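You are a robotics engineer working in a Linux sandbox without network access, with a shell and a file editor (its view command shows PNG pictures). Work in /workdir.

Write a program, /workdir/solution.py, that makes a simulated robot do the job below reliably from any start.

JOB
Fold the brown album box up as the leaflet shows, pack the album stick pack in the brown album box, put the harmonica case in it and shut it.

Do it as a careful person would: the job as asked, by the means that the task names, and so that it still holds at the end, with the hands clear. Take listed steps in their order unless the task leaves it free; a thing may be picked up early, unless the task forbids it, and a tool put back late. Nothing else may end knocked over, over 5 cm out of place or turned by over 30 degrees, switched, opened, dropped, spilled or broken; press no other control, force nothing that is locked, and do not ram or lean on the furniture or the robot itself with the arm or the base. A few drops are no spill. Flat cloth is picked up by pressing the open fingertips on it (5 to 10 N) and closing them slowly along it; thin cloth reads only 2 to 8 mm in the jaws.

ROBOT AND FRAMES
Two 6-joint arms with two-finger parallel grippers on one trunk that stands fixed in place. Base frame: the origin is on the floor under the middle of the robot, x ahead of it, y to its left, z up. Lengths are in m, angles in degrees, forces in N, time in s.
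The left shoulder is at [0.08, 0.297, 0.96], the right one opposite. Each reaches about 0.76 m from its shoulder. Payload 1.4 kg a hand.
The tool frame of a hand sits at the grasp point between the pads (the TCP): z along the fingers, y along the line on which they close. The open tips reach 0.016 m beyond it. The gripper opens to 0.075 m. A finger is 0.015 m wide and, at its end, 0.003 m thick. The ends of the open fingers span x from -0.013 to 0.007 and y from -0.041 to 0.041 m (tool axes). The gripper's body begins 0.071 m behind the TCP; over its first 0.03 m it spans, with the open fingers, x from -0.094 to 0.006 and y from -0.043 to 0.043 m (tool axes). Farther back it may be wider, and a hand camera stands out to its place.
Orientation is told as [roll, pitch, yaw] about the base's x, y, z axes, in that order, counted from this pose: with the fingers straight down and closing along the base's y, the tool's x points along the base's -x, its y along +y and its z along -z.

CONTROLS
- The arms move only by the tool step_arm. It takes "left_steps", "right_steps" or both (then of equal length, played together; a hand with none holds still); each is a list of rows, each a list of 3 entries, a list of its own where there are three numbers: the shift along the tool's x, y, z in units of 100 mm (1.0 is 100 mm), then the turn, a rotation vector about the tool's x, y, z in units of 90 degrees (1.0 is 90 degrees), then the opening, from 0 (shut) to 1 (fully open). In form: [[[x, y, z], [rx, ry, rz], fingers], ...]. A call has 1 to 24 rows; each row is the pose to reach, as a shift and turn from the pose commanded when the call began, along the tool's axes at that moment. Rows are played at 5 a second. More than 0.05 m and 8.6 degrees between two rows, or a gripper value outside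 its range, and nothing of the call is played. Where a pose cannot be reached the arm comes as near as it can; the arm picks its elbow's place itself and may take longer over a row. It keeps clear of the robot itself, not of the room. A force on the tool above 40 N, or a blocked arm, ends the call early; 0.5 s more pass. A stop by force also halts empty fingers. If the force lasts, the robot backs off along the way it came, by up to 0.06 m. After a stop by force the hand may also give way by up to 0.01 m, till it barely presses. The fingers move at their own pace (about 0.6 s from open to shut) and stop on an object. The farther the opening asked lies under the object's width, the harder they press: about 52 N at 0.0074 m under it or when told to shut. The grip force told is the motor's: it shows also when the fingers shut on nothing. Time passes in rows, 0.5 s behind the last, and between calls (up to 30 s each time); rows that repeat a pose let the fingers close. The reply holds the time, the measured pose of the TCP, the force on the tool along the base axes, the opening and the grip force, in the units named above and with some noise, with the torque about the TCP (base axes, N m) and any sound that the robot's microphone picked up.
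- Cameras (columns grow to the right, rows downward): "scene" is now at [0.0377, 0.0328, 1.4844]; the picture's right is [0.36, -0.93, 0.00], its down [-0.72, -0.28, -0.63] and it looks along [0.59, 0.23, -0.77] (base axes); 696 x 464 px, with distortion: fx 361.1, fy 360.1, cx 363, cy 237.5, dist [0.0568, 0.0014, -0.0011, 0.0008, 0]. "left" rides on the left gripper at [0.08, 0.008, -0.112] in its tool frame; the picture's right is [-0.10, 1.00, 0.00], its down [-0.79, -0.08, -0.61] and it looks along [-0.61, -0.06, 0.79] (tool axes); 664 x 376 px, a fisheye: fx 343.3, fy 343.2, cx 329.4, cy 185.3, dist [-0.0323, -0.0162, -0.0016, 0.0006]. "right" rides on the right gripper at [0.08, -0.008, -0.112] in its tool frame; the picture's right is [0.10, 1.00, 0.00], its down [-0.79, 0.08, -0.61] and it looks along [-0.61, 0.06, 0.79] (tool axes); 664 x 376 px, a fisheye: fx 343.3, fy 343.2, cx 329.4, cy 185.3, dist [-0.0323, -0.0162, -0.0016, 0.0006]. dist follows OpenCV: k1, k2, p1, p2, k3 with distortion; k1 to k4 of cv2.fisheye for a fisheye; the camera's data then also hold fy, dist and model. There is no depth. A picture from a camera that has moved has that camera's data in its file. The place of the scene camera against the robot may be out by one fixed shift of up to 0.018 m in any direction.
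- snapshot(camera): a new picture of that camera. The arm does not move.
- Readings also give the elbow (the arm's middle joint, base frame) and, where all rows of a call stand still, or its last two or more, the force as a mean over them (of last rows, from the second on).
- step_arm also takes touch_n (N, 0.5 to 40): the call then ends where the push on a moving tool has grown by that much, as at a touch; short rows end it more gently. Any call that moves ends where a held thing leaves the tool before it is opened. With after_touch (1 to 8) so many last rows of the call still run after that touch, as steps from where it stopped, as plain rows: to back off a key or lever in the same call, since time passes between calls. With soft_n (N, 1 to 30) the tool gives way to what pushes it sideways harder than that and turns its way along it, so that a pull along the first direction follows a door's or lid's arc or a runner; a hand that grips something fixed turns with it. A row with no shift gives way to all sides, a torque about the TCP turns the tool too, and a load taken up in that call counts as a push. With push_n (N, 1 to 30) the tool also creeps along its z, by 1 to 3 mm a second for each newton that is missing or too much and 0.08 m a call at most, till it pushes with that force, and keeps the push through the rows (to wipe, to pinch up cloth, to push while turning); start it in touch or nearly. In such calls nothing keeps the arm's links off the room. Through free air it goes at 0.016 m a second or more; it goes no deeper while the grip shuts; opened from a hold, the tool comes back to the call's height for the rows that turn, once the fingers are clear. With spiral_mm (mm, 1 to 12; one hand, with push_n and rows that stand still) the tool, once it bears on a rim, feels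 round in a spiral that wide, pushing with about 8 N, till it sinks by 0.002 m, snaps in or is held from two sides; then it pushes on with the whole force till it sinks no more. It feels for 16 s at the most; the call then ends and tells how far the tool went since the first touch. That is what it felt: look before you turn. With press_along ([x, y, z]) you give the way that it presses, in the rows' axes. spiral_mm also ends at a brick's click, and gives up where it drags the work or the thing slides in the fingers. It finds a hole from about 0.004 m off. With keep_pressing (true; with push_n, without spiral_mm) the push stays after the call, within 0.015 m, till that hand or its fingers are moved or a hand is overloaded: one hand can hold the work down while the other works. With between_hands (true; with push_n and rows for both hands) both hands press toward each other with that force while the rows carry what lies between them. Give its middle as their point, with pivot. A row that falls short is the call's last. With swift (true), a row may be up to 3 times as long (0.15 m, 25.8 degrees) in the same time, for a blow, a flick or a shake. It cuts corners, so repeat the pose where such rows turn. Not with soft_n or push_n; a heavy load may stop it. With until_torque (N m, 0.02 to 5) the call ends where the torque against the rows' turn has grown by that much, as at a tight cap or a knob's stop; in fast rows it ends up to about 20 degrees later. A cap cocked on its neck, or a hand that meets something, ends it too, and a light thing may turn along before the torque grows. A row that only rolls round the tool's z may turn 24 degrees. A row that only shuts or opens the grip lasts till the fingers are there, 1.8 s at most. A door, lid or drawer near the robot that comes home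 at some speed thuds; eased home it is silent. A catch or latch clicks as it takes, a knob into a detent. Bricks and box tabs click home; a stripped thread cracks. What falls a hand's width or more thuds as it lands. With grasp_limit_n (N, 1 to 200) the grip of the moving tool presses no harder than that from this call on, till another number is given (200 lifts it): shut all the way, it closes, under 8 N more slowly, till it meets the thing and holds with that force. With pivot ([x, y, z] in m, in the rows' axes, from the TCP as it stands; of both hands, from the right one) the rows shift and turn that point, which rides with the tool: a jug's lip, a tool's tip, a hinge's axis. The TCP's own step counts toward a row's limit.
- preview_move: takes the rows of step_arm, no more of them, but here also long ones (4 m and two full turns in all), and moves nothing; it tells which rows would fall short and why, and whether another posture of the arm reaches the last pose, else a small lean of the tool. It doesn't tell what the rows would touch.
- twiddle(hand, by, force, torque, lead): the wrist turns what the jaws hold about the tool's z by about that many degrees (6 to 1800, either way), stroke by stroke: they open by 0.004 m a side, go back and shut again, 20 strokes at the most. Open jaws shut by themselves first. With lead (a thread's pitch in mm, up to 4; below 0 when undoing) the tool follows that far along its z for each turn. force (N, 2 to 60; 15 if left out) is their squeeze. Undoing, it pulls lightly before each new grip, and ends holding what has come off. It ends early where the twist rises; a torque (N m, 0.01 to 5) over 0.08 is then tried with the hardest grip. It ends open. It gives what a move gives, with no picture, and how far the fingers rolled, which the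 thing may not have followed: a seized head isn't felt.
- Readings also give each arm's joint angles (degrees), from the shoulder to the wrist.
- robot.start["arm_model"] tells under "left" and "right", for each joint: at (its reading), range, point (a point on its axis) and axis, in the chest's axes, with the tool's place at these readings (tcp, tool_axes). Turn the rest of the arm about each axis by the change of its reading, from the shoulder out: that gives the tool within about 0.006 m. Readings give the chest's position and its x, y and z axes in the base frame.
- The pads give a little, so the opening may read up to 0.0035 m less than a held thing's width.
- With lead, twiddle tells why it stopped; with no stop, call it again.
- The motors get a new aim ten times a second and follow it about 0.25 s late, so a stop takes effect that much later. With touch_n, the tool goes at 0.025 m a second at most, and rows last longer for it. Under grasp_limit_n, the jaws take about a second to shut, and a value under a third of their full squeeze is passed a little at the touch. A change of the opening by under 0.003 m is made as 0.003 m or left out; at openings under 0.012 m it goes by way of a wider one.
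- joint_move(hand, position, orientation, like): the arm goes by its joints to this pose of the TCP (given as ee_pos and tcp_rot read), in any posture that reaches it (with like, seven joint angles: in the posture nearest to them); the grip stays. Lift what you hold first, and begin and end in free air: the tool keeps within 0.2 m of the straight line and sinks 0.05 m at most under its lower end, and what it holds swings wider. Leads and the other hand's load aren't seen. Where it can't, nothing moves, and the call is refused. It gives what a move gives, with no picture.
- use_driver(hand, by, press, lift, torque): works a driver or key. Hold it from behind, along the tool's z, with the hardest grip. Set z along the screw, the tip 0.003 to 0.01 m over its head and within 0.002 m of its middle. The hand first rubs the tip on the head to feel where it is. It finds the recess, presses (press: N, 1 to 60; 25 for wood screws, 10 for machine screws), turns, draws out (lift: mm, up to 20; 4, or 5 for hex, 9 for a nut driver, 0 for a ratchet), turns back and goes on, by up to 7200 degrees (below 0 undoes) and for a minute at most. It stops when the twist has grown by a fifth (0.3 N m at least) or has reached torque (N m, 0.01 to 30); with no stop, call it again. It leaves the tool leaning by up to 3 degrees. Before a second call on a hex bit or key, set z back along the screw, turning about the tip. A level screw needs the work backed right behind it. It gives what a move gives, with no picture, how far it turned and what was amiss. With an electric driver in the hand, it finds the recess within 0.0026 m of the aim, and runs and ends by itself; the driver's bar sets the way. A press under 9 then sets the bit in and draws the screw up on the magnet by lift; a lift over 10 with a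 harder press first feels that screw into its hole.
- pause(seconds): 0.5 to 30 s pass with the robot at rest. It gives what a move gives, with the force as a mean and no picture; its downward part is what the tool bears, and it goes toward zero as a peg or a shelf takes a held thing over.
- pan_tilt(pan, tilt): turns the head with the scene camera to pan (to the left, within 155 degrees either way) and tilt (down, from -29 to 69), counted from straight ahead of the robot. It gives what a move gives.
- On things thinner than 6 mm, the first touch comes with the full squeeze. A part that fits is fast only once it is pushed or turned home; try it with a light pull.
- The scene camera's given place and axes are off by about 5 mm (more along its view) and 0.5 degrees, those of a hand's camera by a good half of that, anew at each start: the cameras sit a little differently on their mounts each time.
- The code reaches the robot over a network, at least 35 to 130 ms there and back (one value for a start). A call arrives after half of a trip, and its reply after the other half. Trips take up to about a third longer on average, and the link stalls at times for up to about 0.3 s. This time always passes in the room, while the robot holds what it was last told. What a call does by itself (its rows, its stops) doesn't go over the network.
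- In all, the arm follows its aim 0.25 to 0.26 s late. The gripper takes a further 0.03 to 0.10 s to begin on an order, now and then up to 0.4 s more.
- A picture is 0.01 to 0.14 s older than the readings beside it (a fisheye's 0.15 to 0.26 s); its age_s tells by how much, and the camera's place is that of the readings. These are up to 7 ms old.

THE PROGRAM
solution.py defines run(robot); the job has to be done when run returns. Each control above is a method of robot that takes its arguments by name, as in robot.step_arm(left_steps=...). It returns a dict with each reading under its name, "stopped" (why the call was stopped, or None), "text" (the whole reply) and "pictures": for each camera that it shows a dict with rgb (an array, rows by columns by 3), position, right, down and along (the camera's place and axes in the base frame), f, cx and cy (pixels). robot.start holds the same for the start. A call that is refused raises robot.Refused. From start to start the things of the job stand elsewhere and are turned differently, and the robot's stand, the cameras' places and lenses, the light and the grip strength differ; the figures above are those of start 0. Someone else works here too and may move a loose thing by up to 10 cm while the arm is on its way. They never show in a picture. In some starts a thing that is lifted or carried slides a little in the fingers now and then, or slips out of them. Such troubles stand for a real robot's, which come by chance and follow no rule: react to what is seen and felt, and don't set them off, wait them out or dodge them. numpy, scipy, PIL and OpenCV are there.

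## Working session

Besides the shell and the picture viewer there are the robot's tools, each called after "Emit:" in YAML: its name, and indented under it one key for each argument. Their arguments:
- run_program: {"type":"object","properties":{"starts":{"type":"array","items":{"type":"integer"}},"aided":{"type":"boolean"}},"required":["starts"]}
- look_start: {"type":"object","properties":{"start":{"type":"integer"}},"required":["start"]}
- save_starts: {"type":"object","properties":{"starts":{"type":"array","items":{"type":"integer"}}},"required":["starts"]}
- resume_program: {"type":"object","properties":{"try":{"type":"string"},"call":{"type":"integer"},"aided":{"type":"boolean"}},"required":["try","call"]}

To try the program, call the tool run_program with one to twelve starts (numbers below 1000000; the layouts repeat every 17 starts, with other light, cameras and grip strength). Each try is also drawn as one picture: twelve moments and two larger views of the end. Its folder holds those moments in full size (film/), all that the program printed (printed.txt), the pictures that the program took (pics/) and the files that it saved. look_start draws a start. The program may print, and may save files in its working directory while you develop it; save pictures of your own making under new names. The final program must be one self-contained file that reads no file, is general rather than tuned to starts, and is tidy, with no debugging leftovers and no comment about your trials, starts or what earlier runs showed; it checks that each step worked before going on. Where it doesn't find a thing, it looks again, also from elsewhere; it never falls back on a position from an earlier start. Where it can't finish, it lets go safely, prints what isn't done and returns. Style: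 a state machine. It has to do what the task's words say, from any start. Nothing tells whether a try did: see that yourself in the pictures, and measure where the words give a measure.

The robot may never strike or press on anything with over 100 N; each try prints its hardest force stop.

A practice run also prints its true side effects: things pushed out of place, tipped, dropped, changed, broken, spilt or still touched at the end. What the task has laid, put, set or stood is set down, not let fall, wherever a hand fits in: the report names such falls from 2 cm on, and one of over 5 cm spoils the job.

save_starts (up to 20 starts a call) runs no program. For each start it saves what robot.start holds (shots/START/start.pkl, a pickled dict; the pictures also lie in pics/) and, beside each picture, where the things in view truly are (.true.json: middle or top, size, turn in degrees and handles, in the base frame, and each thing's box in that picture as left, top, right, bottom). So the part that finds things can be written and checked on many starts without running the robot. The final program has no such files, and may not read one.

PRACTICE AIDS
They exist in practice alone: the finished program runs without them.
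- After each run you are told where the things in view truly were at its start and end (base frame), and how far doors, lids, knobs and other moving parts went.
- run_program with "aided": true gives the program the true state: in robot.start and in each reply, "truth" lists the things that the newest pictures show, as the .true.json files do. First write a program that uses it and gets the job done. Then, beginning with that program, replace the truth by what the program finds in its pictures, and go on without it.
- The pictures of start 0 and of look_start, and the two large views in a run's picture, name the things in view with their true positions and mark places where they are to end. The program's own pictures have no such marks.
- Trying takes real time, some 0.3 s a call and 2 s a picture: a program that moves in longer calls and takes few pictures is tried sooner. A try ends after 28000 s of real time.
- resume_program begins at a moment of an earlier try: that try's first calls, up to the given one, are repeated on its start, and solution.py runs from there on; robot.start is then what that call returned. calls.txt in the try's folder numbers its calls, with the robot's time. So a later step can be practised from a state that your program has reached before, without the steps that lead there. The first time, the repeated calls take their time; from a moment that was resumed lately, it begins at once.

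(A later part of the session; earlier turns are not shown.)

Emit:
resume_program:
  try: "094_start60"
  call: 525
  aided: true

```text
start 60: the program ran to its end; ended at 1050 s after 3 calls; force stops 0; side effects: merch box roll is still touched; merch box lid is still touched; picture: runs/096_start60/film.png
truly, at the start (base frame, m): brown album box middle [0.468, 0.118, 0.741], turned 30.0 degrees; album stick pack middle [0.681, -0.094, 0.749], turned 44.0 degrees; brown album box inside top [0.467, 0.12, 0.743], turned 30.0 degrees; harmonica case middle [0.688, 0.019, 0.751], turned -131.0 degrees; brown album box left lid wing middle [0.266, 0.244, 0.741], turned to 0.0 degrees (shut 90.0, open 0.0); brown album box lid middle [0.363, 0.297, 0.741], turned to 0.0 degrees (shut 90.0, open 0.0); brown album box left back ear middle [0.311, 0.148, 0.741], turned to 0.0 degrees (shut 90.0, open 0.0); brown album box back wall middle [0.415, 0.21, 0.741], turned to -0.0 degrees (shut 90.0, open 0.0); brown album box left front ear middle [0.418, -0.036, 0.741], turned to -0.0 degrees (shut 90.0, open 0.0); brown album box lid flap middle [0.314, 0.38, 0.741], turned to 0.0 degrees (shut 90.0, open 0.0); brown album box left side middle [0.364, 0.057, 0.741], turned to 0.0 degrees (shut 90.0, open 0.0); brown album box right lid wing middle [0.457, 0.356, 0.741], turned to 0.0 degrees (shut 90.0, open 0.0); brown album box right back ear middle [0.519, 0.271, 0.741], turned to 0.0 degrees (shut 90.0, open 0.0); brown album box wall top middle [0.536, 0.003, 0.741], turned to -0.0 degrees (shut 90.0, open 0.0); brown album box front wall middle [0.522, 0.027, 0.741], turned to -0.0 degrees (shut 90.0, open 0.0); brown album box inner wall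 middle [0.55, -0.021, 0.741], turned to 0.0 degrees (shut 90.0, open 0.0)
truly, at the end (base frame, m): brown album box middle [0.501, 0.037, 0.741], turned 25.0 degrees; album stick pack middle [0.465, 0.009, 0.752], turned 129.0 degrees; brown album box inside top [0.5, 0.039, 0.743], turned 25.0 degrees; harmonica case middle [0.548, 0.04, 0.754], turned 106.0 degrees; brown album box wall top middle [0.533, -0.033, 0.791], turned to 85.2 degrees (shut 90.0, open 0.0); brown album box lid middle [0.481, 0.082, 0.8], turned to 119.9 degrees (shut 90.0, open 0.0); brown album box front wall middle [0.535, -0.037, 0.766], turned to 90.5 degrees (shut 90.0, open 0.0); brown album box inner wall middle [0.532, -0.03, 0.767], turned to 94.5 degrees (shut 90.0, open 0.0); brown album box lid flap middle [0.517, 0.002, 0.819], turned to 53.3 degrees (shut 90.0, open 0.0); brown album box back wall middle [0.459, 0.129, 0.757], turned to 38.0 degrees (shut 90.0, open 0.0); brown album box left front ear middle [0.472, -0.062, 0.766], turned to 90.0 degrees (shut 90.0, open 0.0); brown album box left lid wing middle [0.406, 0.037, 0.785], turned to 108.7 degrees (shut 90.0, open 0.0); brown album box left back ear middle [0.396, 0.045, 0.766], turned to 169.9 degrees (shut 90.0, open 0.0); brown album box right side middle [0.589, 0.078, 0.766], turned to 89.0 degrees (shut 90.0, open 0.0); brown album box left side middle [0.413, -0.003, 0.766], turned to 89.6 degrees (shut 90.0, open 0.0); album box leaflet middle [0.636, 0.389, 0.873], turned -45.0 degrees
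truly, parts that move: brown album box left lid wing turns from 90 (shut) to 0 (open) degrees: 0 at the start, 0 to 171.1 on the way, 108.7 at the end; brown album box lid turns from 90 (shut) to 0 (open) degrees: 0 at the start, -2.6 to 120.9 on the way, 119.9 at the end; brown album box left back ear turns from 90 (shut) to 0 (open) degrees: 0 at the start, -11.7 to 169.9 on the way, 169.9 at the end; brown album box back wall turns from 90 (shut) to 0 (open) degrees: -0 at the start, -1 to 62.5 on the way, 38 at the end; brown album box left front ear turns from 90 (shut) to 0 (open) degrees: -0 at the start, -11.5 to 145.5 on the way, 90 at the end; brown album box lid flap turns from 90 (shut) to 0 (open) degrees: 0 at the start, 0 to 107.9 on the way, 53.3 at the end; brown album box left side turns from 90 (shut) to 0 (open) degrees: 0 at the start, 0 to 141 on the way, 89.6 at the end; brown album box right lid wing turns from 90 (shut) to 0 (open) degrees: 0 at the start, 0 to 158 on the way, 157.9 at the end
BOX [0.501, 0.037, 0.741] 25.0 0;  wall top 85.2;  lid 119.9;  front wall 90.5;  inner wall 94.5;  lid flap 53.3;  back wall 38.0;  left front ear 90.0;  right front ear 90.7;  right lid wing 158.0;  right back ear 138.2;  left lid wing 108.7;  left back ear 169.9; 
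BOX [0.501, 0.037, 0.741] 25.0 0;  wall top 85.2;  lid 119.9;  front wall 90.5;  inner wall 94.5;  lid flap 53.3;  back wall 38.0;  left front ear 90.0;  right front ear 90.7;  right lid wing 157.9;  right back ear 138.2;  left lid wing 108.7;  left back ear 169.9; 
BOX [0.501, 0.037, 0.741] 25.0 0;  wall top 85.2;  lid 119.9;  front wall 90.5;  inner wall 94.5;  lid flap 53.3;  back wall 38.0;  left front ear 90.0;  right lid wing 157.9;  right back ear 138.2;  left lid wing 108.7;  left back ear 169.9;  right side 89.0;  left side 89.6; 
BOX [0.501, 0.037, 0.741] 25.0 0;  wall top 85.2;  lid 119.9;  front wall 90.5;  inner wall 94.5;  lid flap 53.3;  back wall 38.0;  left front ear 90.0;  left lid wing 108.7;  left back ear 169.9;  right side 89.0;  left side 89.6; 
{}
```

```bash
cd /workdir/dev; ./final.sh; python3 mont.py 096 2 1 '*scene:300,120,600,340' '*left' '*right'
```

```text
compiled
```

View /tmp/m.png

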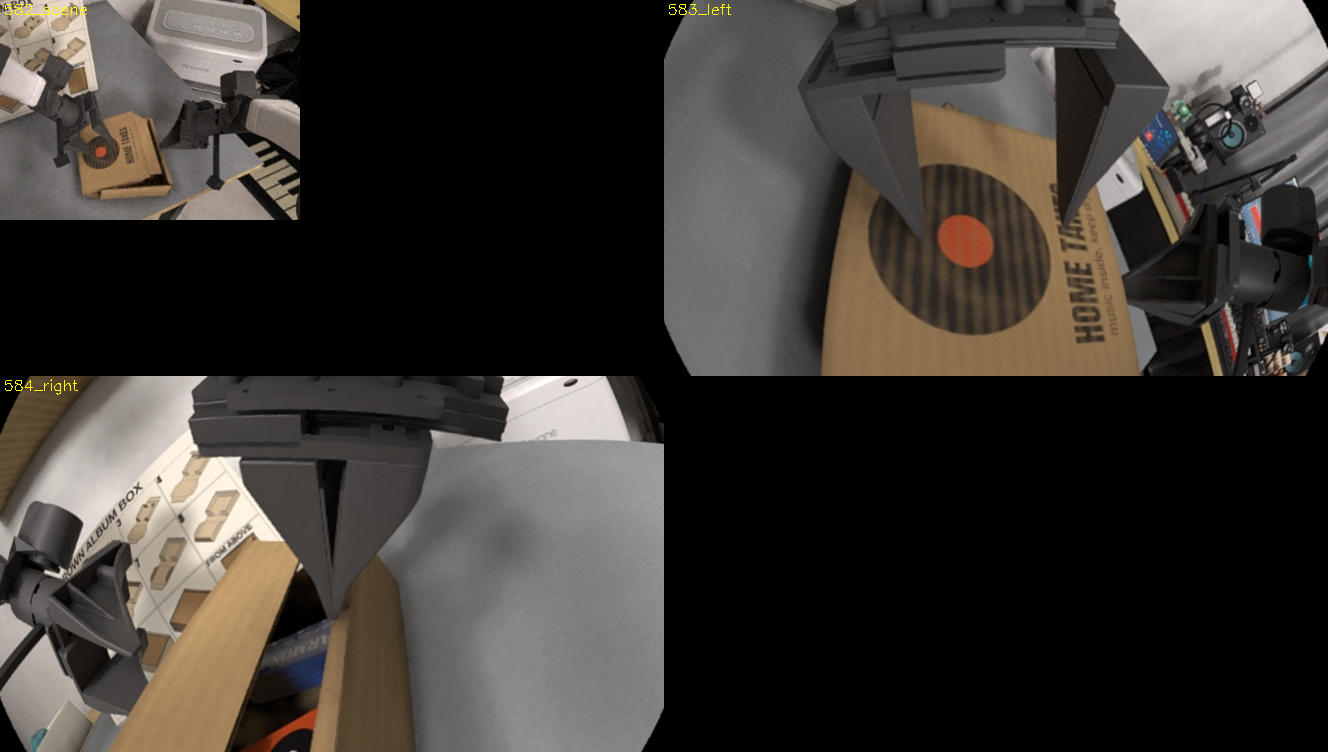

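```bash
cd /workdir; cat > solution.py <<'EOF'
import numpy as np
def show(r):
    t = r.get("truth") or []
    t = t["things"] if isinstance(t, dict) else t
    for x in t:
        n = x["name"].replace("brown album box", "")
        if "now" in x: print(n, round(x["now"], 1), end="; ")
        elif x["name"] == "brown album box": print("BOX", x["centre"], x["yaw"], x["tilt"], end="; ")
    print()
def run(robot):
    show(robot.start)
    print({k: v for k, v in robot.start.items() if "ee_pos" in k or "rot" in k or "width" in k or "contact" in k})
    for c in ("scene", "left", "right"):
        r = robot.snapshot(camera=c)
    show(r)
EOF
```

```text
(no output)
```

Emit:
resume_program:
  try: "094_start60"
  call: 512
  aided: true

```text
start 60: the program ran to its end; ended at 1037 s after 3 calls; force stops 0; side effects: merch box roll is still touched; merch box lid is still touched; picture: runs/097_start60/film.png
truly, at the start (base frame, m): brown album box middle [0.468, 0.118, 0.741], turned 30.0 degrees; album stick pack middle [0.681, -0.094, 0.749], turned 44.0 degrees; brown album box inside top [0.467, 0.12, 0.743], turned 30.0 degrees; harmonica case middle [0.688, 0.019, 0.751], turned -131.0 degrees; brown album box left lid wing middle [0.266, 0.244, 0.741], turned to 0.0 degrees (shut 90.0, open 0.0); brown album box lid middle [0.363, 0.297, 0.741], turned to 0.0 degrees (shut 90.0, open 0.0); brown album box left back ear middle [0.311, 0.148, 0.741], turned to 0.0 degrees (shut 90.0, open 0.0); brown album box back wall middle [0.415, 0.21, 0.741], turned to -0.0 degrees (shut 90.0, open 0.0); brown album box left front ear middle [0.418, -0.036, 0.741], turned to -0.0 degrees (shut 90.0, open 0.0); brown album box lid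 flap middle [0.314, 0.38, 0.741], turned to 0.0 degrees (shut 90.0, open 0.0); brown album box left side middle [0.364, 0.057, 0.741], turned to 0.0 degrees (shut 90.0, open 0.0); brown album box right lid wing middle [0.457, 0.356, 0.741], turned to 0.0 degrees (shut 90.0, open 0.0); brown album box right back ear middle [0.519, 0.271, 0.741], turned to 0.0 degrees (shut 90.0, open 0.0); brown album box wall top middle [0.536, 0.003, 0.741], turned to -0.0 degrees (shut 90.0, open 0.0); brown album box front wall middle [0.522, 0.027, 0.741], turned to -0.0 degrees (shut 90.0, open 0.0); brown album box inner wall middle [0.55, -0.021, 0.741], turned to 0.0 degrees (shut 90.0, open 0.0)
truly, at the end (base frame, m): brown album box middle [0.501, 0.038, 0.741], turned 25.0 degrees; album stick pack middle [0.46, 0.034, 0.752], turned 114.0 degrees; brown album box inside top [0.5, 0.039, 0.743], turned 25.0 degrees; harmonica case middle [0.538, 0.054, 0.754], turned 113.0 degrees; brown album box wall top middle [0.533, -0.033, 0.791], turned to 84.4 degrees (shut 90.0, open 0.0); brown album box lid middle [0.456, 0.136, 0.829], turned to 89.1 degrees (shut 90.0, open 0.0); brown album box front wall middle [0.535, -0.036, 0.766], turned to 90.5 degrees (shut 90.0, open 0.0); brown album box inner wall middle [0.532, -0.03, 0.767], turned to 94.7 degrees (shut 90.0, open 0.0); brown album box back wall middle [0.457, 0.133, 0.748], turned to 16.5 degrees (shut 90.0, open 0.0); brown album box left front ear middle [0.472, -0.062, 0.766], turned to 90.1 degrees (shut 90.0, open 0.0); brown album box left back ear middle [0.405, 0.081, 0.766], turned to 87.7 degrees (shut 90.0, open 0.0); brown album box right back ear middle [0.532, 0.136, 0.766], turned to 93.3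 degrees (shut 90.0, open 0.0); brown album box left lid wing middle [0.383, 0.082, 0.827], turned to 101.6 degrees (shut 90.0, open 0.0); brown album box right lid wing middle [0.547, 0.157, 0.827], turned to 92.2 degrees (shut 90.0, open 0.0); brown album box lid flap middle [0.472, 0.1, 0.91], turned to 53.5 degrees (shut 90.0, open 0.0); brown album box left side middle [0.413, -0.003, 0.766], turned to 89.7 degrees (shut 90.0, open 0.0)
truly, parts that move: brown album box left lid wing turns from 90 (shut) to 0 (open) degrees: 0 at the start, 0 to 171.1 on the way, 101.6 at the end; brown album box lid turns from 90 (shut) to 0 (open) degrees: 0 at the start, -2.6 to 89.6 on the way, 89.1 at the end; brown album box left back ear turns from 90 (shut) to 0 (open) degrees: 0 at the start, -11.7 to 149.2 on the way, 87.7 at the end; brown album box back wall turns from 90 (shut) to 0 (open) degrees: -0 at the start, -1 to 23.6 on the way, 16.5 at the end; brown album box left front ear turns from 90 (shut) to 0 (open) degrees: -0 at the start, -11.5 to 145.5 on the way, 90.1 at the end; brown album box lid flap turns from 90 (shut) to 0 (open) degrees: 0 at the start, 0 to 107.9 on the way, 53.5 at the end; brown album box left side turns from 90 (shut) to 0 (open) degrees: 0 at the start, 0 to 141 on the way, 89.7 at the end; brown album box right lid wing turns from 90 (shut) to 0 (open) degrees: 0 at the start, 0 to 156.5 on the way, 92.2 at the end
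BOX [0.501, 0.038, 0.741] 25.0 0;  wall top 84.4;  lid 89.1;  front wall 90.5;  inner wall 94.7;  back wall 16.5;  left front ear 90.1;  right front ear 90.9;  left back ear 87.7;  right back ear 93.3;  left lid wing 101.6;  right lid wing 92.2;  lid flap 53.5; 
{'left_ee_pos': [0.4474, 0.1539, 0.809], 'left_tcp_rot': [-50.1, 0.1, 26.2], 'left_contact_force': [-0.3, 1.9, 1.5], 'left_gripper_width': 0.0, 'right_ee_pos': [0.5323, -0.034, 0.8077], 'right_tcp_rot': [42.8, -23.5, 9.9], 'right_contact_force': [2.5, -1.4, 15.6], 'right_gripper_width': 0.0}
BOX [0.501, 0.038, 0.741] 25.0 0;  wall top 84.4;  lid 89.1;  front wall 90.5;  inner wall 94.7;  back wall 16.5;  left front ear 90.1;  left back ear 87.7;  right back ear 93.3;  left lid wing 101.6;  right lid wing 92.2;  lid flap 53.5;  left side 89.7;
```

```bash
cd /workdir/dev; ./final.sh; cd ../runs; for d in 078_* 093_* 095_*; do n=$(grep -n '^== lid 0' $d/log.txt | head -1 | cut -d: -f1); [ -z "$n" ] && continue; echo "$d $(sed -n ${n}p $d/log.txt | grep -o 'beL=[0-9]* beR=[0-9]*') | $(sed -n "$n,\$p" $d/log.txt | grep ' lift L\| sweep L' | head -4 | sed 's/.*w[0-9]* g[0-9]*//' | tr '\n' '|')"; done
```

```text
compiled
078_start29 beL=90 beR=90 | |476 lift L B(228,4) A(228,4) th-50 w0 STOP row 7 (left hand): F at 40 N (the readings are from after the stop); the commanded pose is now the measured one l F[-0.4, 0.2, 1.1] M[-0.02, 0.0, 0.0] q[ 24.1  39.2 132.2  12.  138.5  -4.8]|478 lift L B(200,4) A(200,4) th-48 w0 flap=55 lid=5|479 lift L B(113,146) A(113,146) th-48 w0 back=35 flap=51 lid=25|
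078_start30 beL=88 beR=91 | ||| lid=12|
078_start33 beL=92 beR=91 | |687 lift L B(226,4) A(226,4) th-50 w0 STOP row 7 (left hand): F at 40 N (the readings are from after the stop); the commanded pose is now the measured one l F[0.5, 0.0, -0.9] M[-0.08, 0.0, 0.01] q[ 22.9  38.9 134.    6.3 141.8 -11.8]|689 lift L B(204,0) A(204,0) th-47 w0 flap=58|690 lift L B(113,144) A(113,144) th-48 w0 back=44 flap=53 lid=13|
078_start36 beL=88 beR=90 | |475 lift L B(221,7) A(221,7) th-52 w0 STOP row 8 (left hand): F at 40 N (the readings are from after the stop); the commanded pose is now the measured one l F[-0.2, -0.2, 0.4] M[-0.04, 0.0, 0.03] q[  7.   38.6 138.2 -10.8 142.2 -23.8]|477 lift L B(195,4) A(195,4) th-49 w0 flap=57 lid=6|478 lift L B(112,144) A(112,144) th-49 w0 back=34 flap=53 lid=25|
078_start37 beL=85 beR=90 | | flap=57|| flap=54 lid=13|
078_start38 beL=90 beR=90 | |503 lift L B(227,2) A(227,2) th-53 w0 STOP row 7 (left hand): F at 40 N (the readings are from after the stop); the commanded pose is now the measured one l F[-0.6, 0.3, 0.9] M[-0.05, -0.03, 0.02] q[  9.3  39.9 137.6 -10.7 140.6 -20.3]|505 lift L B(210,-2) A(210,-2) th-46 w0 flap=58|506 lift L B(110,147) A(110,147) th-49 w0 back=11 flap=54 lid=57|
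078_start39 beL=89 beR=90 | |530 lift L B(219,5) A(219,5) th-50 w0 STOP row 9 (left hand): F at 40 N (the readings are from after the stop); the commanded pose is now the measured one l F[1.4, -0.1, -0.2] M[-0.01, 0.04, 0.03] q[  5.2  38.8 138.5 -13.1 138.7 -31.2]|532 lift L B(206,1) A(206,1) th-47 w0|533 lift L B(112,144) A(112,144) th-48 w0 back=44 lid=13 box(483,-90,28)|
078_start42 beL=89 beR=90 | |423 lift L B(219,5) A(219,5) th-50 w0 STOP row 9 (left hand): F at 40 N (the readings are from after the stop); the commanded pose is now the measured one l F[0.2, -0.3, 1.1] M[-0.05, -0.01, -0.02] q[ 19.2  36.4 137.8  -0.  140.1  -7.9]|425 lift L B(200,3) A(200,3) th-48 w0 flap=56 lid=6|426 lift L B(113,145) A(113,145) th-48 w0 back=34 flap=51 lid=27|
078_start43 beL=83 beR=92 | | back=4 flap=55| back=6 flap=52| back=45 lid=13|
078_start44 beL=91 beR=92 | | flap=56|| flap=54 lid=13|
093_start45 beL=92 beR=91 |  back=61 lid=12| back=67 lid=8| back=59 lid=6| back=69|
093_start46 beL=89 beR=90 |  back=54 lid=21| back=61 lid=16| back=56 lid=13| back=69|
093_start47 beL=86 beR=90 |  back=61 flap=53 lid=12| back=66 beL=88 lid=7| back=61| back=68 lid=4|
093_start48 beL=86 beR=90 |  back=60 flap=54 lid=12| back=65 beL=88 lid=7| back=60| back=70 lid=4|
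093_start49 beL=87 beR=90 |  back=60 flap=54 lid=12| back=66 lid=7| back=61| back=70 lid=4|
093_start50 beL=91 beR=91 |  back=60 flap=54 lid=12| back=69 lid=7| back=62| back=71 lid=4|
093_start51 beL=83 beR=91 |  back=60 lid=12| back=67 beL=88 lid=8| back=59 lid=6| back=69 lid=3|
093_start52 beL=92 beR=90 |  back=62 flap=51 lid=12| back=68 lid=8| back=61| back=72 lid=4|
093_start53 beL=89 beR=90 |  back=55 lid=20| back=62 lid=16| back=56 lid=12| back=70|
093_start54 beL=90 beR=90 |  back=60 flap=52 lid=12| back=66 lid=7| back=62| back=70 lid=4|
093_start55 beL=90 beR=87 |  back=54 lid=20| back=62 lid=16| back=57 lid=12| back=68|
093_start56 beL=89 beR=88 |  back=60 lid=12| back=67 lid=8| back=61| back=70 lid=4|
095_start111 beL=94 beR=90 |  back=61 flap=53 lid=12| back=67 lid=8| back=60 lid=5| back=69 lid=3|
095_start57 beL=91 beR=91 |  back=62 lid=11| back=68 lid=7| back=62| back=71 lid=4|
095_start58 beL=91 beR=90 |  back=61 lid=12| back=66 lid=8| back=57 lid=5| back=72|
095_start60 beL=91 beR=91 |  back=60 lid=12| back=67 lid=8| back=59| back=70 lid=4|
095_start67 beL=90 beR=90 |  back=60 lid=12| back=67 flap=54 lid=7| back=61| back=69 lid=4|
095_start74 beL=91 beR=90 |  back=61 lid=12| back=66 lid=7| back=60| back=70 lid=4|
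095_start75 beL=90 beR=90 |  back=61 lid=12| back=67 lid=7| back=61| back=71 lid=4|
095_start76 beL=93 beR=91 |  back=54 lid=20| back=63 lid=16| back=55 lid=13| back=67|
095_start77 beL=92 beR=90 |  back=61 lid=12| back=68 lid=8| back=60 lid=4| back=72|
095_start78 beL=91 beR=90 |  back=61 flap=54 lid=12| back=67 lid=7| back=60| back=70 lid=4|
095_start84 beL=91 beR=91 |  back=60 flap=51 lid=12| back=65 lid=7| back=60| back=70 lid=5 box(460,-53,25)|
095_start94 beL=91 beR=92 |  back=60 lid=12| back=65 lid=7| back=60| back=70 lid=4|
```

```bash
cd /workdir/dev; python3 mont.py 097 2 1 '*scene:300,120,600,340' '*left' '*right' 552_left; python3 - <<'EOF'
import cv2,numpy as np
a=cv2.imread('/tmp/m.png')
b=cv2.rotate(cv2.imread('/workdir/runs/094_start60/pics/552_left.png'),cv2.ROTATE_180)
a[-376:,-664:]=b
cv2.imwrite('/tmp/m.png',a)
EOF
```

```text
(no output)
```

View /tmp/m.png

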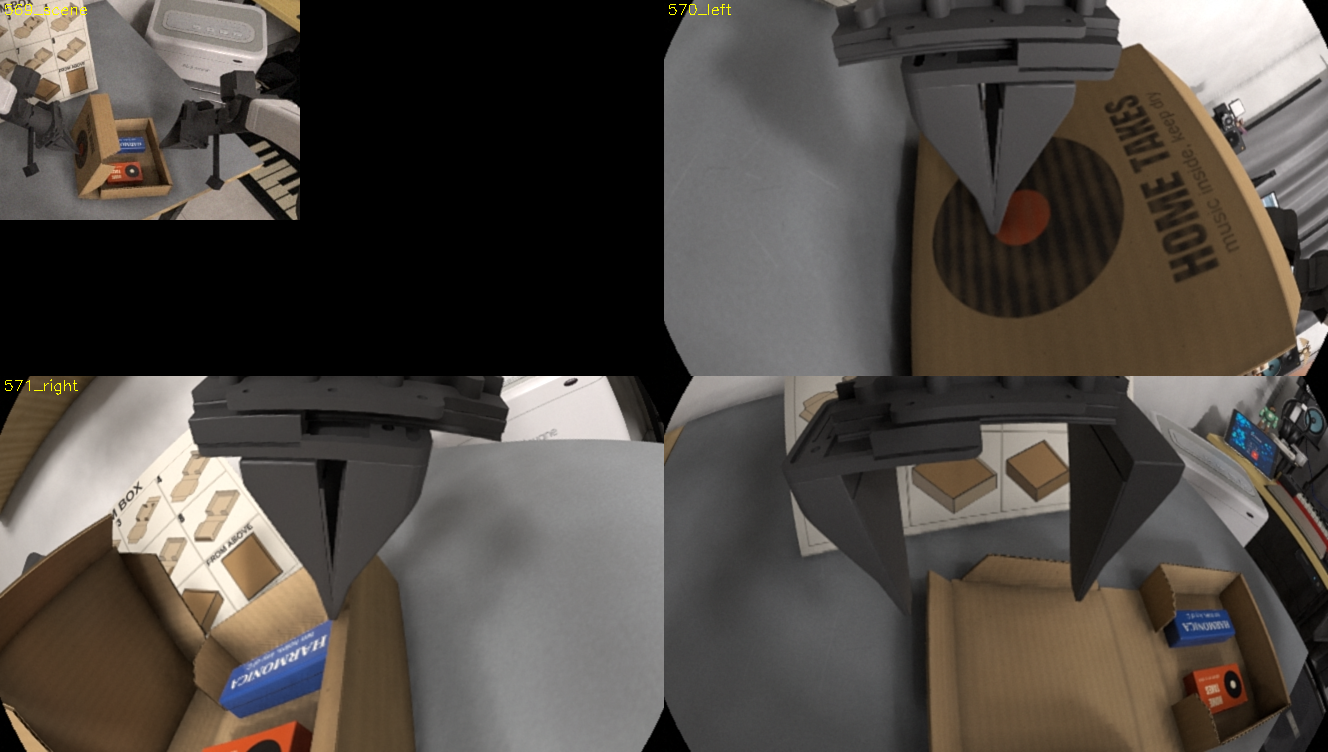

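```bash
cd /workdir/dev; cat src/40_arm.py; sed -n 1,60p src/50_strokes.py
```

```text
# ---------------------------------------------------------------- moving the arms

class Pose:
    """A point of the tool at a place, with the tool's axes, its opening and the push that it is to give."""

    def __init__(self, at, R, width, point=TIP, push=(0, 0, 0), twist=(0, 0, 0), aim=None):
        self.at, self.R, self.width, self.point = np.asarray(at, float), R, width, np.asarray(point, float)
        self.push, self.twist = np.asarray(push, float), np.asarray(twist, float)
        self.aim = width if aim is None else aim        # the opening that is asked for

    @property
    def tcp(self):
        return self.at - self.R @ self.point

    def but(self, **changes):
        fields = dict(vars(self), aim=None) if "width" in changes else vars(self)
        return Pose(**{**fields, **changes})

    def towards(self, other, k):
        mixed = {name: value + (getattr(other, name) - value) * k for name, value in vars(self).items()}
        return Pose(**{**mixed, "R": self.R @ rot(rotvec(self.R.T @ other.R) * k)})


def row_count(a, b):
    """The number of rows that the step from one command to another takes."""
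    return int(max(np.linalg.norm(b[0] - a[0]) / 0.047, np.linalg.norm(rotvec(a[1].T @ b[1])) / 8.3)) + 1


def joint_rows(hand, a, b):
    """The number of rows for an even move between two sets of joint angles."""
    poses = [forward(hand, q) for q in np.linspace(a, b, 7)]
    return int(6 * max(max(np.linalg.norm(v[0] - u[0]) / 0.043, np.linalg.norm(rotvec(u[1].T @ v[1])) / 7.8)
                       for u, v in zip(poses, poses[1:]))) + 1


def between(a, b, count):
    turn = rotvec(a[1].T @ b[1])
    return [(a[0] + (b[0] - a[0]) * k, a[1] @ rot(turn * k), b[2]) for k in np.arange(1, count + 1) / count]


class Arm:
    """Turns true poses into commands that allow for the soft joints and their friction."""

    def __init__(self, hand, rig):
        self.hand, self.rig = hand, rig
        self.stiction = np.array([0.15, 0.3, 0.35, 0.45, 0.45, 0.3])
        self.command = self.read()
        self.opening = min(FULL_OPEN, self.width)
        self.drift, self.load = np.zeros(6), np.zeros(6)      # which way each joint last moved, and its load
        self.goal, self.lead = None, np.zeros(3)              # the last pose asked for, and how far beyond it aims
        self.doubt = 0.0                                      # how unsure the command is, since a call was cut short

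    def read(self):
        return np.array(self.rig.reply[self.hand + "_ee_pos"]), from_rpy(self.rig.reply[self.hand + "_tcp_rot"])

    @property
    def q(self):
        return inverse(self.hand, *self.read())[0]

    @property
    def width(self):
        return self.rig.reply[self.hand + "_gripper_width"]

    def friction(self, q, load=0):
        return self.stiction + 0.07 * abs(gravity_torque(self.hand, q) + load) / STIFFNESS

    def strain(self):
        return inverse(self.hand, *self.command)[0] - self.q

    def state(self):
        q = self.q
        lag = np.clip((self.strain() + self.load / STIFFNESS) / self.friction(q, self.load), -1, 1)
        return q, lag, self.load, self.width

    def tool(self):
        return self.rig.belief.true_tool(self.hand, *self.state()[:3])

    def here(self, point=TIP):
        p, R = self.tool()
        return Pose(p + R @ point, R, self.width, point, aim=self.opening)

    def felt(self, point=TIP):
        """The push that the tool gives at this point, from how far the joints trail their commands."""
        q = self.q
        p, R, points, axes = forward(self.hand, q)
        friction = self.friction(q, self.load)
        lever = np.cross(axes, p + R @ point - points) / (STIFFNESS * friction)[:, None]
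        return np.linalg.lstsq(lever, self.strain() / friction - self.drift, rcond=None)[0]

    def motor_angles(self, pose):
        """The readings at which the tool truly has this pose, and the load on the joints there."""
        belief = self.rig.belief
        q = belief.link_angles(self.hand, pose.tcp, pose.R)[0]
        p, R, points, axes = forward(self.hand, q)
        load = -(np.cross(axes, p + R @ pose.point - points) @ pose.push + axes @ pose.twist)
        load *= 15 / max(np.linalg.norm(load / STIFFNESS @ axes), 15)       # a hand turned farther counts as blocked
        return q - belief.link_error(self.hand, q, 0, load), load

    def row(self, q, opening):
        return (*forward(self.hand, np.clip(q, JOINT_LOW, JOINT_HIGH))[:2], opening)

    def plan(self, way, speed, spin):
        """Commands, five a second, along straight lines from the last goal through the poses of `way`."""
        last = self.goal or self.here(way[0].point)
        before, rows = self.motor_angles(last)[0], []
        for goal in way:
            goal = goal.but(at=goal.at + self.lead)
            count = max(np.linalg.norm(goal.at - last.at) / speed, np.linalg.norm(rotvec(last.R.T @ goal.R)) / spin,
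                        np.linalg.norm(goal.push - last.push) / 14, 0.01)
            count = int(np.ceil(count * 5))
            for k in range(1, count + 1):
                pose = last.towards(goal, k / count)
                q, self.load = self.motor_angles(pose)
                self.drift = np.clip(self.drift + (q - before) / 0.1, -1, 1)
                give = self.drift * (self.friction(q, self.load) + Belief.PLAY) - self.load / STIFFNESS
                row = self.row(q + give, pose.aim)
                rows += between(rows[-1], row, row_count(rows[-1], row)) if rows else [row]
                before = q
            last = goal
        self.goal = last
        return rows

    def glide(self, *way, **options):
        return self.rig.move({self: way}, **options)

    def catch_up(self, goal, limit):
        """Aims the farther from now on, the more the hand trails this pose."""
        short = goal.at - self.here(goal.point).at
        self.lead = np.clip(self.lead + 0.7 * unit(short) * max(np.linalg.norm(short) - 0.001, 0), -limit, limit)

    def swing(self, path, width):
        """Moves the links through these angles, in free air, and learns how much the joints stick and trail."""
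        rows, before = [], path[0]
        for goal in path[1:]:
            for q in np.linspace(before, goal, joint_rows(self.hand, before, goal) + 1)[1:]:
                self.drift = np.clip(self.drift + (q - before) / 0.1, -1, 1)
                motors = q - self.rig.belief.link_error(self.hand, q, 0, 0)
                row = self.row(motors + self.drift * (self.friction(q) + Belief.PLAY), width)
                rows += between(rows[-1], row, row_count(rows[-1], row)) if rows else [row]
                before = q
        self.goal, self.lead, self.load = None, np.zeros(3), np.zeros(6)
        if not self.rig.play({self: rows + rows[-1:]}):
            return False
        excess, moved = self.strain() - self.drift * self.friction(self.q), abs(path[-1] - path[-2]) > 3
        if abs(excess).max() > 3 and np.linalg.norm(self.rig.reply[self.hand + "_contact_force"]) < 6:
            self.doubt = 1.0        # the robot has given up some of a push by itself
        self.stiction += 0.15 * (1 - self.doubt) * moved * np.clip(excess * self.drift, -0.3, 0.3)
        self.stiction = np.maximum(self.stiction, 0.05)
        self.command = forward(self.hand, inverse(self.hand, *self.command)[0] - self.doubt * excess)[:2]
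        self.doubt /= 1 + self.doubt
        return True


class Rig:
    """The robot with its latest readings."""

    def __init__(self, robot):
        self.robot, self.reply, self.clicks = robot, robot.start, 0
        self.belief = Belief(robot.start)
        self.arms = {hand: Arm(hand, self) for hand in ROOT}

    def call(self, control, **arguments):
        self.reply = {**self.reply, **getattr(self.robot, control)(**arguments)}
        self.clicks += "".join(re.findall("heard:.*", self.reply["text"])).count("click")
        return self.reply

    def send(self, plans, **options):
        """Sends as many planned commands as one call takes."""
        steps = {}
        for arm, rows in plans.items():
            p0, R0 = arm.command
            steps[arm.hand + "_steps"] = [[((p - p0) @ R0 * 10).tolist(), (rotvec(R0.T @ R) / 90).tolist(),
                                           float(np.clip(aim / FULL_OPEN, 0, 1))] for p, R, aim in rows[:24]]
        return self.call("step_arm", **steps, **options)

    def play(self, plans, **options):
        """Sends planned commands; tells whether all of them were played."""
        length, movers, whole = max(len(rows) for rows in plans.values()), list(plans), True
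        plans = {arm: (rows + rows[-1:] * length)[:length] for arm, rows in plans.items()}
        for _ in range(length // 24 + 12):
            lead = max(row_count(arm.command, rows[0]) for arm, rows in plans.items())
            plans = {arm: between(arm.command, rows[0], lead) + rows[1:] for arm, rows in plans.items()}
            reply, length = self.send(plans, **options), max(len(rows) for rows in plans.values())
            stop = reply["stopped"] or ""
            cut_short = stop or "out of reach" in reply["text"]
            for arm in self.arms.values() if stop else ():      # a stop leaves the resting arm slack too
                plans.setdefault(arm, [(*arm.command, arm.opening)] * length)
            for arm, rows in plans.items():
                arm.command, arm.opening = (arm.read() if cut_short else rows[:24][-1][:2]), rows[:24][-1][2]
            if cut_short and "held thing" not in stop:
                for arm in movers if whole else plans:
                    arm.goal, arm.load, arm.doubt = None, np.zeros(6), 1.0
                plans, whole = {arm: rows[:2] for arm, rows in plans.items() if whole and arm not in movers}, False
            else:
                done = int(re.search(r"row (\d+)", stop).group(1)) - 1 if stop else 24
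                plans = {arm: rows[done:] for arm, rows in plans.items() if rows[done:]}
            if not plans:
                return whole
        return False

    def move(self, ways, speed=0.08, spin=35, dwell=0, **options):
        """Moves one or both hands through their poses."""
        plans = {arm: arm.plan(way, speed, spin) for arm, way in ways.items()}
        return self.play({arm: rows + rows[-1:] * dwell for arm, rows in plans.items()}, **options)

    def follow(self, goals, limit=0.025, **options):
        """Moves each hand to its pose, and lets it catch up from then on."""
        went = self.move({arm: [goal] for arm, goal in goals.items()}, **{"speed": 0.05, **options})
        for arm, goal in goals.items():
            arm.catch_up(goal, limit)
        return went

    def view(self, name):
        """Takes a picture, once the arms have come to rest."""
        for _ in range(4):
            before = [arm.q for arm in self.arms.values()]
            picture = self.call("snapshot", camera=name)["pictures"][name]
            if abs(np.subtract(before, [arm.q for arm in self.arms.values()])).max() < 0.3:
                break
            self.call("pause", seconds=0.5)
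        view = View(name, picture, {hand: arm.state() for hand, arm in self.arms.items()})
        self.belief.admit(view)
        return view


# ---------------------------------------------------------------- strokes that fold the card

WIDE = FULL_OPEN * 1000
LENGTH = {"side": 49.2, "wing": 42.2, "flap": 43.3, "front": 48.9, "back": 48.9}


def on_card(frames, x, y, z):
    """The place of a point that is given in mm from the middle of the box's base."""
    return frames[1][0] + frames[0][0] @ (x, y, z) / 1000


class Straddle:
    """A hand set across a crease; places are (out, up) in mm from the middle of the crease."""

    def __init__(self, frames, crease, along, flip, lean):
        self.crease, self.along, self.flip = crease, along, flip
        self.length, self.cost = LENGTH[crease.split()[0]], abs(lean) / 3
        _, point, out, _ = PANELS[crease]
        self.out = frames[0][0] @ (*out, 0)
        self.axis = np.cross(self.out, EZ)
        self.origin = on_card(frames, *point, THICK / 2) + self.axis * along / 1000
        self.upright = rot(self.out * lean) @ np.array([-flip * self.axis, flip * self.out, -EZ]).T
        self.corner = -0.0055 * np.sign(self.upright[2, 0].round(2))

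    def pose(self, place, aside, tilt, gap, press=0, inward=0, twist=0, squeeze=0):
        """The point of the fingers' end that lies `aside` mm outward of their middle is at `place`."""
        return Pose(self.origin + (self.out * place[0] + EZ * place[1]) / 1000, rot(self.axis * tilt) @ self.upright,
                    gap / 1000, (self.corner, self.flip * aside / 1000, TIP_Z), -EZ * press - self.out * inward,
                    -self.axis * twist, max(gap - squeeze, 0) / 1000)

    def measure(self, arm, aside=0):
        """The place where such a point of the fingers' end is now."""
        at = arm.here(self.pose((0, 0), aside, 0, 0).point).at - self.origin
        return np.array([at @ self.out, at[2]]) * 1000


class Folder(Straddle):
    """Folds a short panel: the inner finger holds the card down and the outer one works the free edge."""

    PRESS = 17

    def __init__(self, frames, crease, along, flip, lean=0):
        super().__init__(frames, crease, along, flip, lean)
        self.low, self.top = (-4.5, 28) if crease.startswith("side") else (-20, 32)      # the range of the tilt
        R, offset = (part[NAMES.index(PANELS[crease][0])] for part in frames)
        self.afloat = offset + R @ frames[0][0].T @ (self.origin - frames[1][0])     # the crease, when not pressed
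        self.slope = np.arcsin((R @ frames[0][0].T @ self.out)[2]) / RAD
        self.cost = min(0.8 * abs(lean) + crease.startswith("side") * abs(along) / 8, 19)

    @property
    def outline(self):
        return [self.vantage(), self.toe((self.length, 55), self.low, 60),
                self.toe((self.length + 8, 0), self.low, 60, press=3), self.heel(24, -2.3, WIDE, press=self.PRESS),
                self.heel(24, self.top - 6, 70, press=self.PRESS), self.heel(38, self.top, 35, press=self.PRESS)]

    def vantage(self):
        return self.pose((-20, 72 + (self.afloat[2] - self.origin[2]) * 1000), 0, 0, WIDE)
```

```bash
cd /workdir/runs; for d in 093_* 095_*; do n=$(grep -n '^== lid 0' $d/log.txt | head -1 | cut -d: -f1); [ -z "$n" ] && continue; echo "${d#*start} $(sed -n "$n,\$p" $d/log.txt | grep ' pry L\| lift L' | sed -n '3,6p' | sed 's/^[0-9]* [a-z]* L //; s/ A([-0-9,]*)//; s/ w[0-9]* g[0-9]*//; s/STOP.*/STOP/' | tr '\n' '|')"; done
```

```text
45 B(222,-1) th-50|B(203,-1) th-49|B(203,6) th-48|B(69,175) th-50 back=61 lid=12|
46 B(223,-0) th-50|B(195,1) th-50 flap=55 lid=6|B(193,9) th-50 flap=53|B(69,176) th-50 back=54 lid=21|
47 B(223,-1) th-50|B(199,-0) th-50 flap=56|B(199,6) th-49|B(69,174) th-50 back=61 flap=53 lid=12|
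48 B(224,-0) th-50|B(199,-1) th-49 flap=57|B(198,6) th-49|B(70,174) th-50 back=60 flap=54 lid=12|
49 B(225,-1) th-49|B(199,-1) th-49 flap=57|B(199,7) th-49|B(71,174) th-50 back=60 flap=54 lid=12|
50 B(225,1) th-50|B(198,1) th-49 back=4 flap=58|B(197,5) th-49|B(71,174) th-50 back=60 flap=54 lid=12|
51 B(223,-1) th-50|B(200,-1) th-50|B(200,7) th-49|B(69,173) th-50 back=60 lid=12|
52 B(223,-0) th-50|B(197,1) th-50 back=4 flap=56|B(197,9) th-50 back=7 flap=54|B(67,176) th-50 back=62 flap=51 lid=12|
53 B(225,-0) th-49|B(197,1) th-50 lid=5|B(195,8) th-50 back=1|B(71,175) th-50 back=55 lid=20|
54 B(223,0) th-50|B(195,0) th-50 back=5 flap=56|B(193,10) th-50 back=7|B(71,174) th-50 back=60 flap=52 lid=12|
55 B(223,-1) th-50|B(193,0) th-50 flap=56 lid=6|B(193,9) th-50 flap=53|B(70,174) th-50 back=54 lid=20|
56 B(224,0) th-50|B(200,0) th-49|B(200,5) th-49|B(70,176) th-50 back=60 lid=12|
111 B(222,-1) th-50|B(205,-1) th-49 flap=56 lid=-2|B(205,3) th-48|B(68,176) th-50 back=61 flap=53 lid=12|
57 B(221,0) th-51|B(191,2) th-51 back=5 flap=56|B(190,11) th-51 back=8 flap=53|B(67,173) th-51 back=62 lid=11|
58 B(223,-0) th-50|B(200,1) th-50 flap=54|B(200,9) th-50|B(68,175) th-50 back=61 lid=12|
60 B(223,-1) th-50|B(206,-1) th-49 lid=-2|B(206,4) th-48|B(71,174) th-50 back=60 lid=12|
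67 B(223,0) th-50|B(198,1) th-50 flap=56|B(197,7) th-49 back=6|B(68,172) th-50 back=60 lid=12|
74 B(224,1) th-50|B(196,1) th-50 back=4 flap=56|B(195,9) th-50 back=6 flap=54|B(68,174) th-50 back=61 lid=12|
75 B(224,0) th-50|B(199,0) th-50|B(198,10) th-50|B(67,170) th-50 back=61 lid=12|
76 B(224,-0) th-50|B(197,1) th-50 lid=5|B(196,9) th-50 lid=7|B(71,173) th-50 back=54 lid=20|
77 B(224,-2) th-49|B(201,-2) th-50|B(201,5) th-49|B(69,176) th-50 back=61 lid=12|
78 B(223,0) th-50|B(200,0) th-50 flap=56|B(200,8) th-49|B(70,175) th-50 back=61 flap=54 lid=12|
84 B(226,-2) th-49|B(195,-0) th-50 back=5 flap=56|B(193,9) th-50 back=7|B(70,174) th-50 back=60 flap=51 lid=12|
94 B(225,-0) th-49|B(197,0) th-49 flap=57|B(196,8) th-49 back=6 flap=55|B(70,175) th-50 back=60 lid=12|
```

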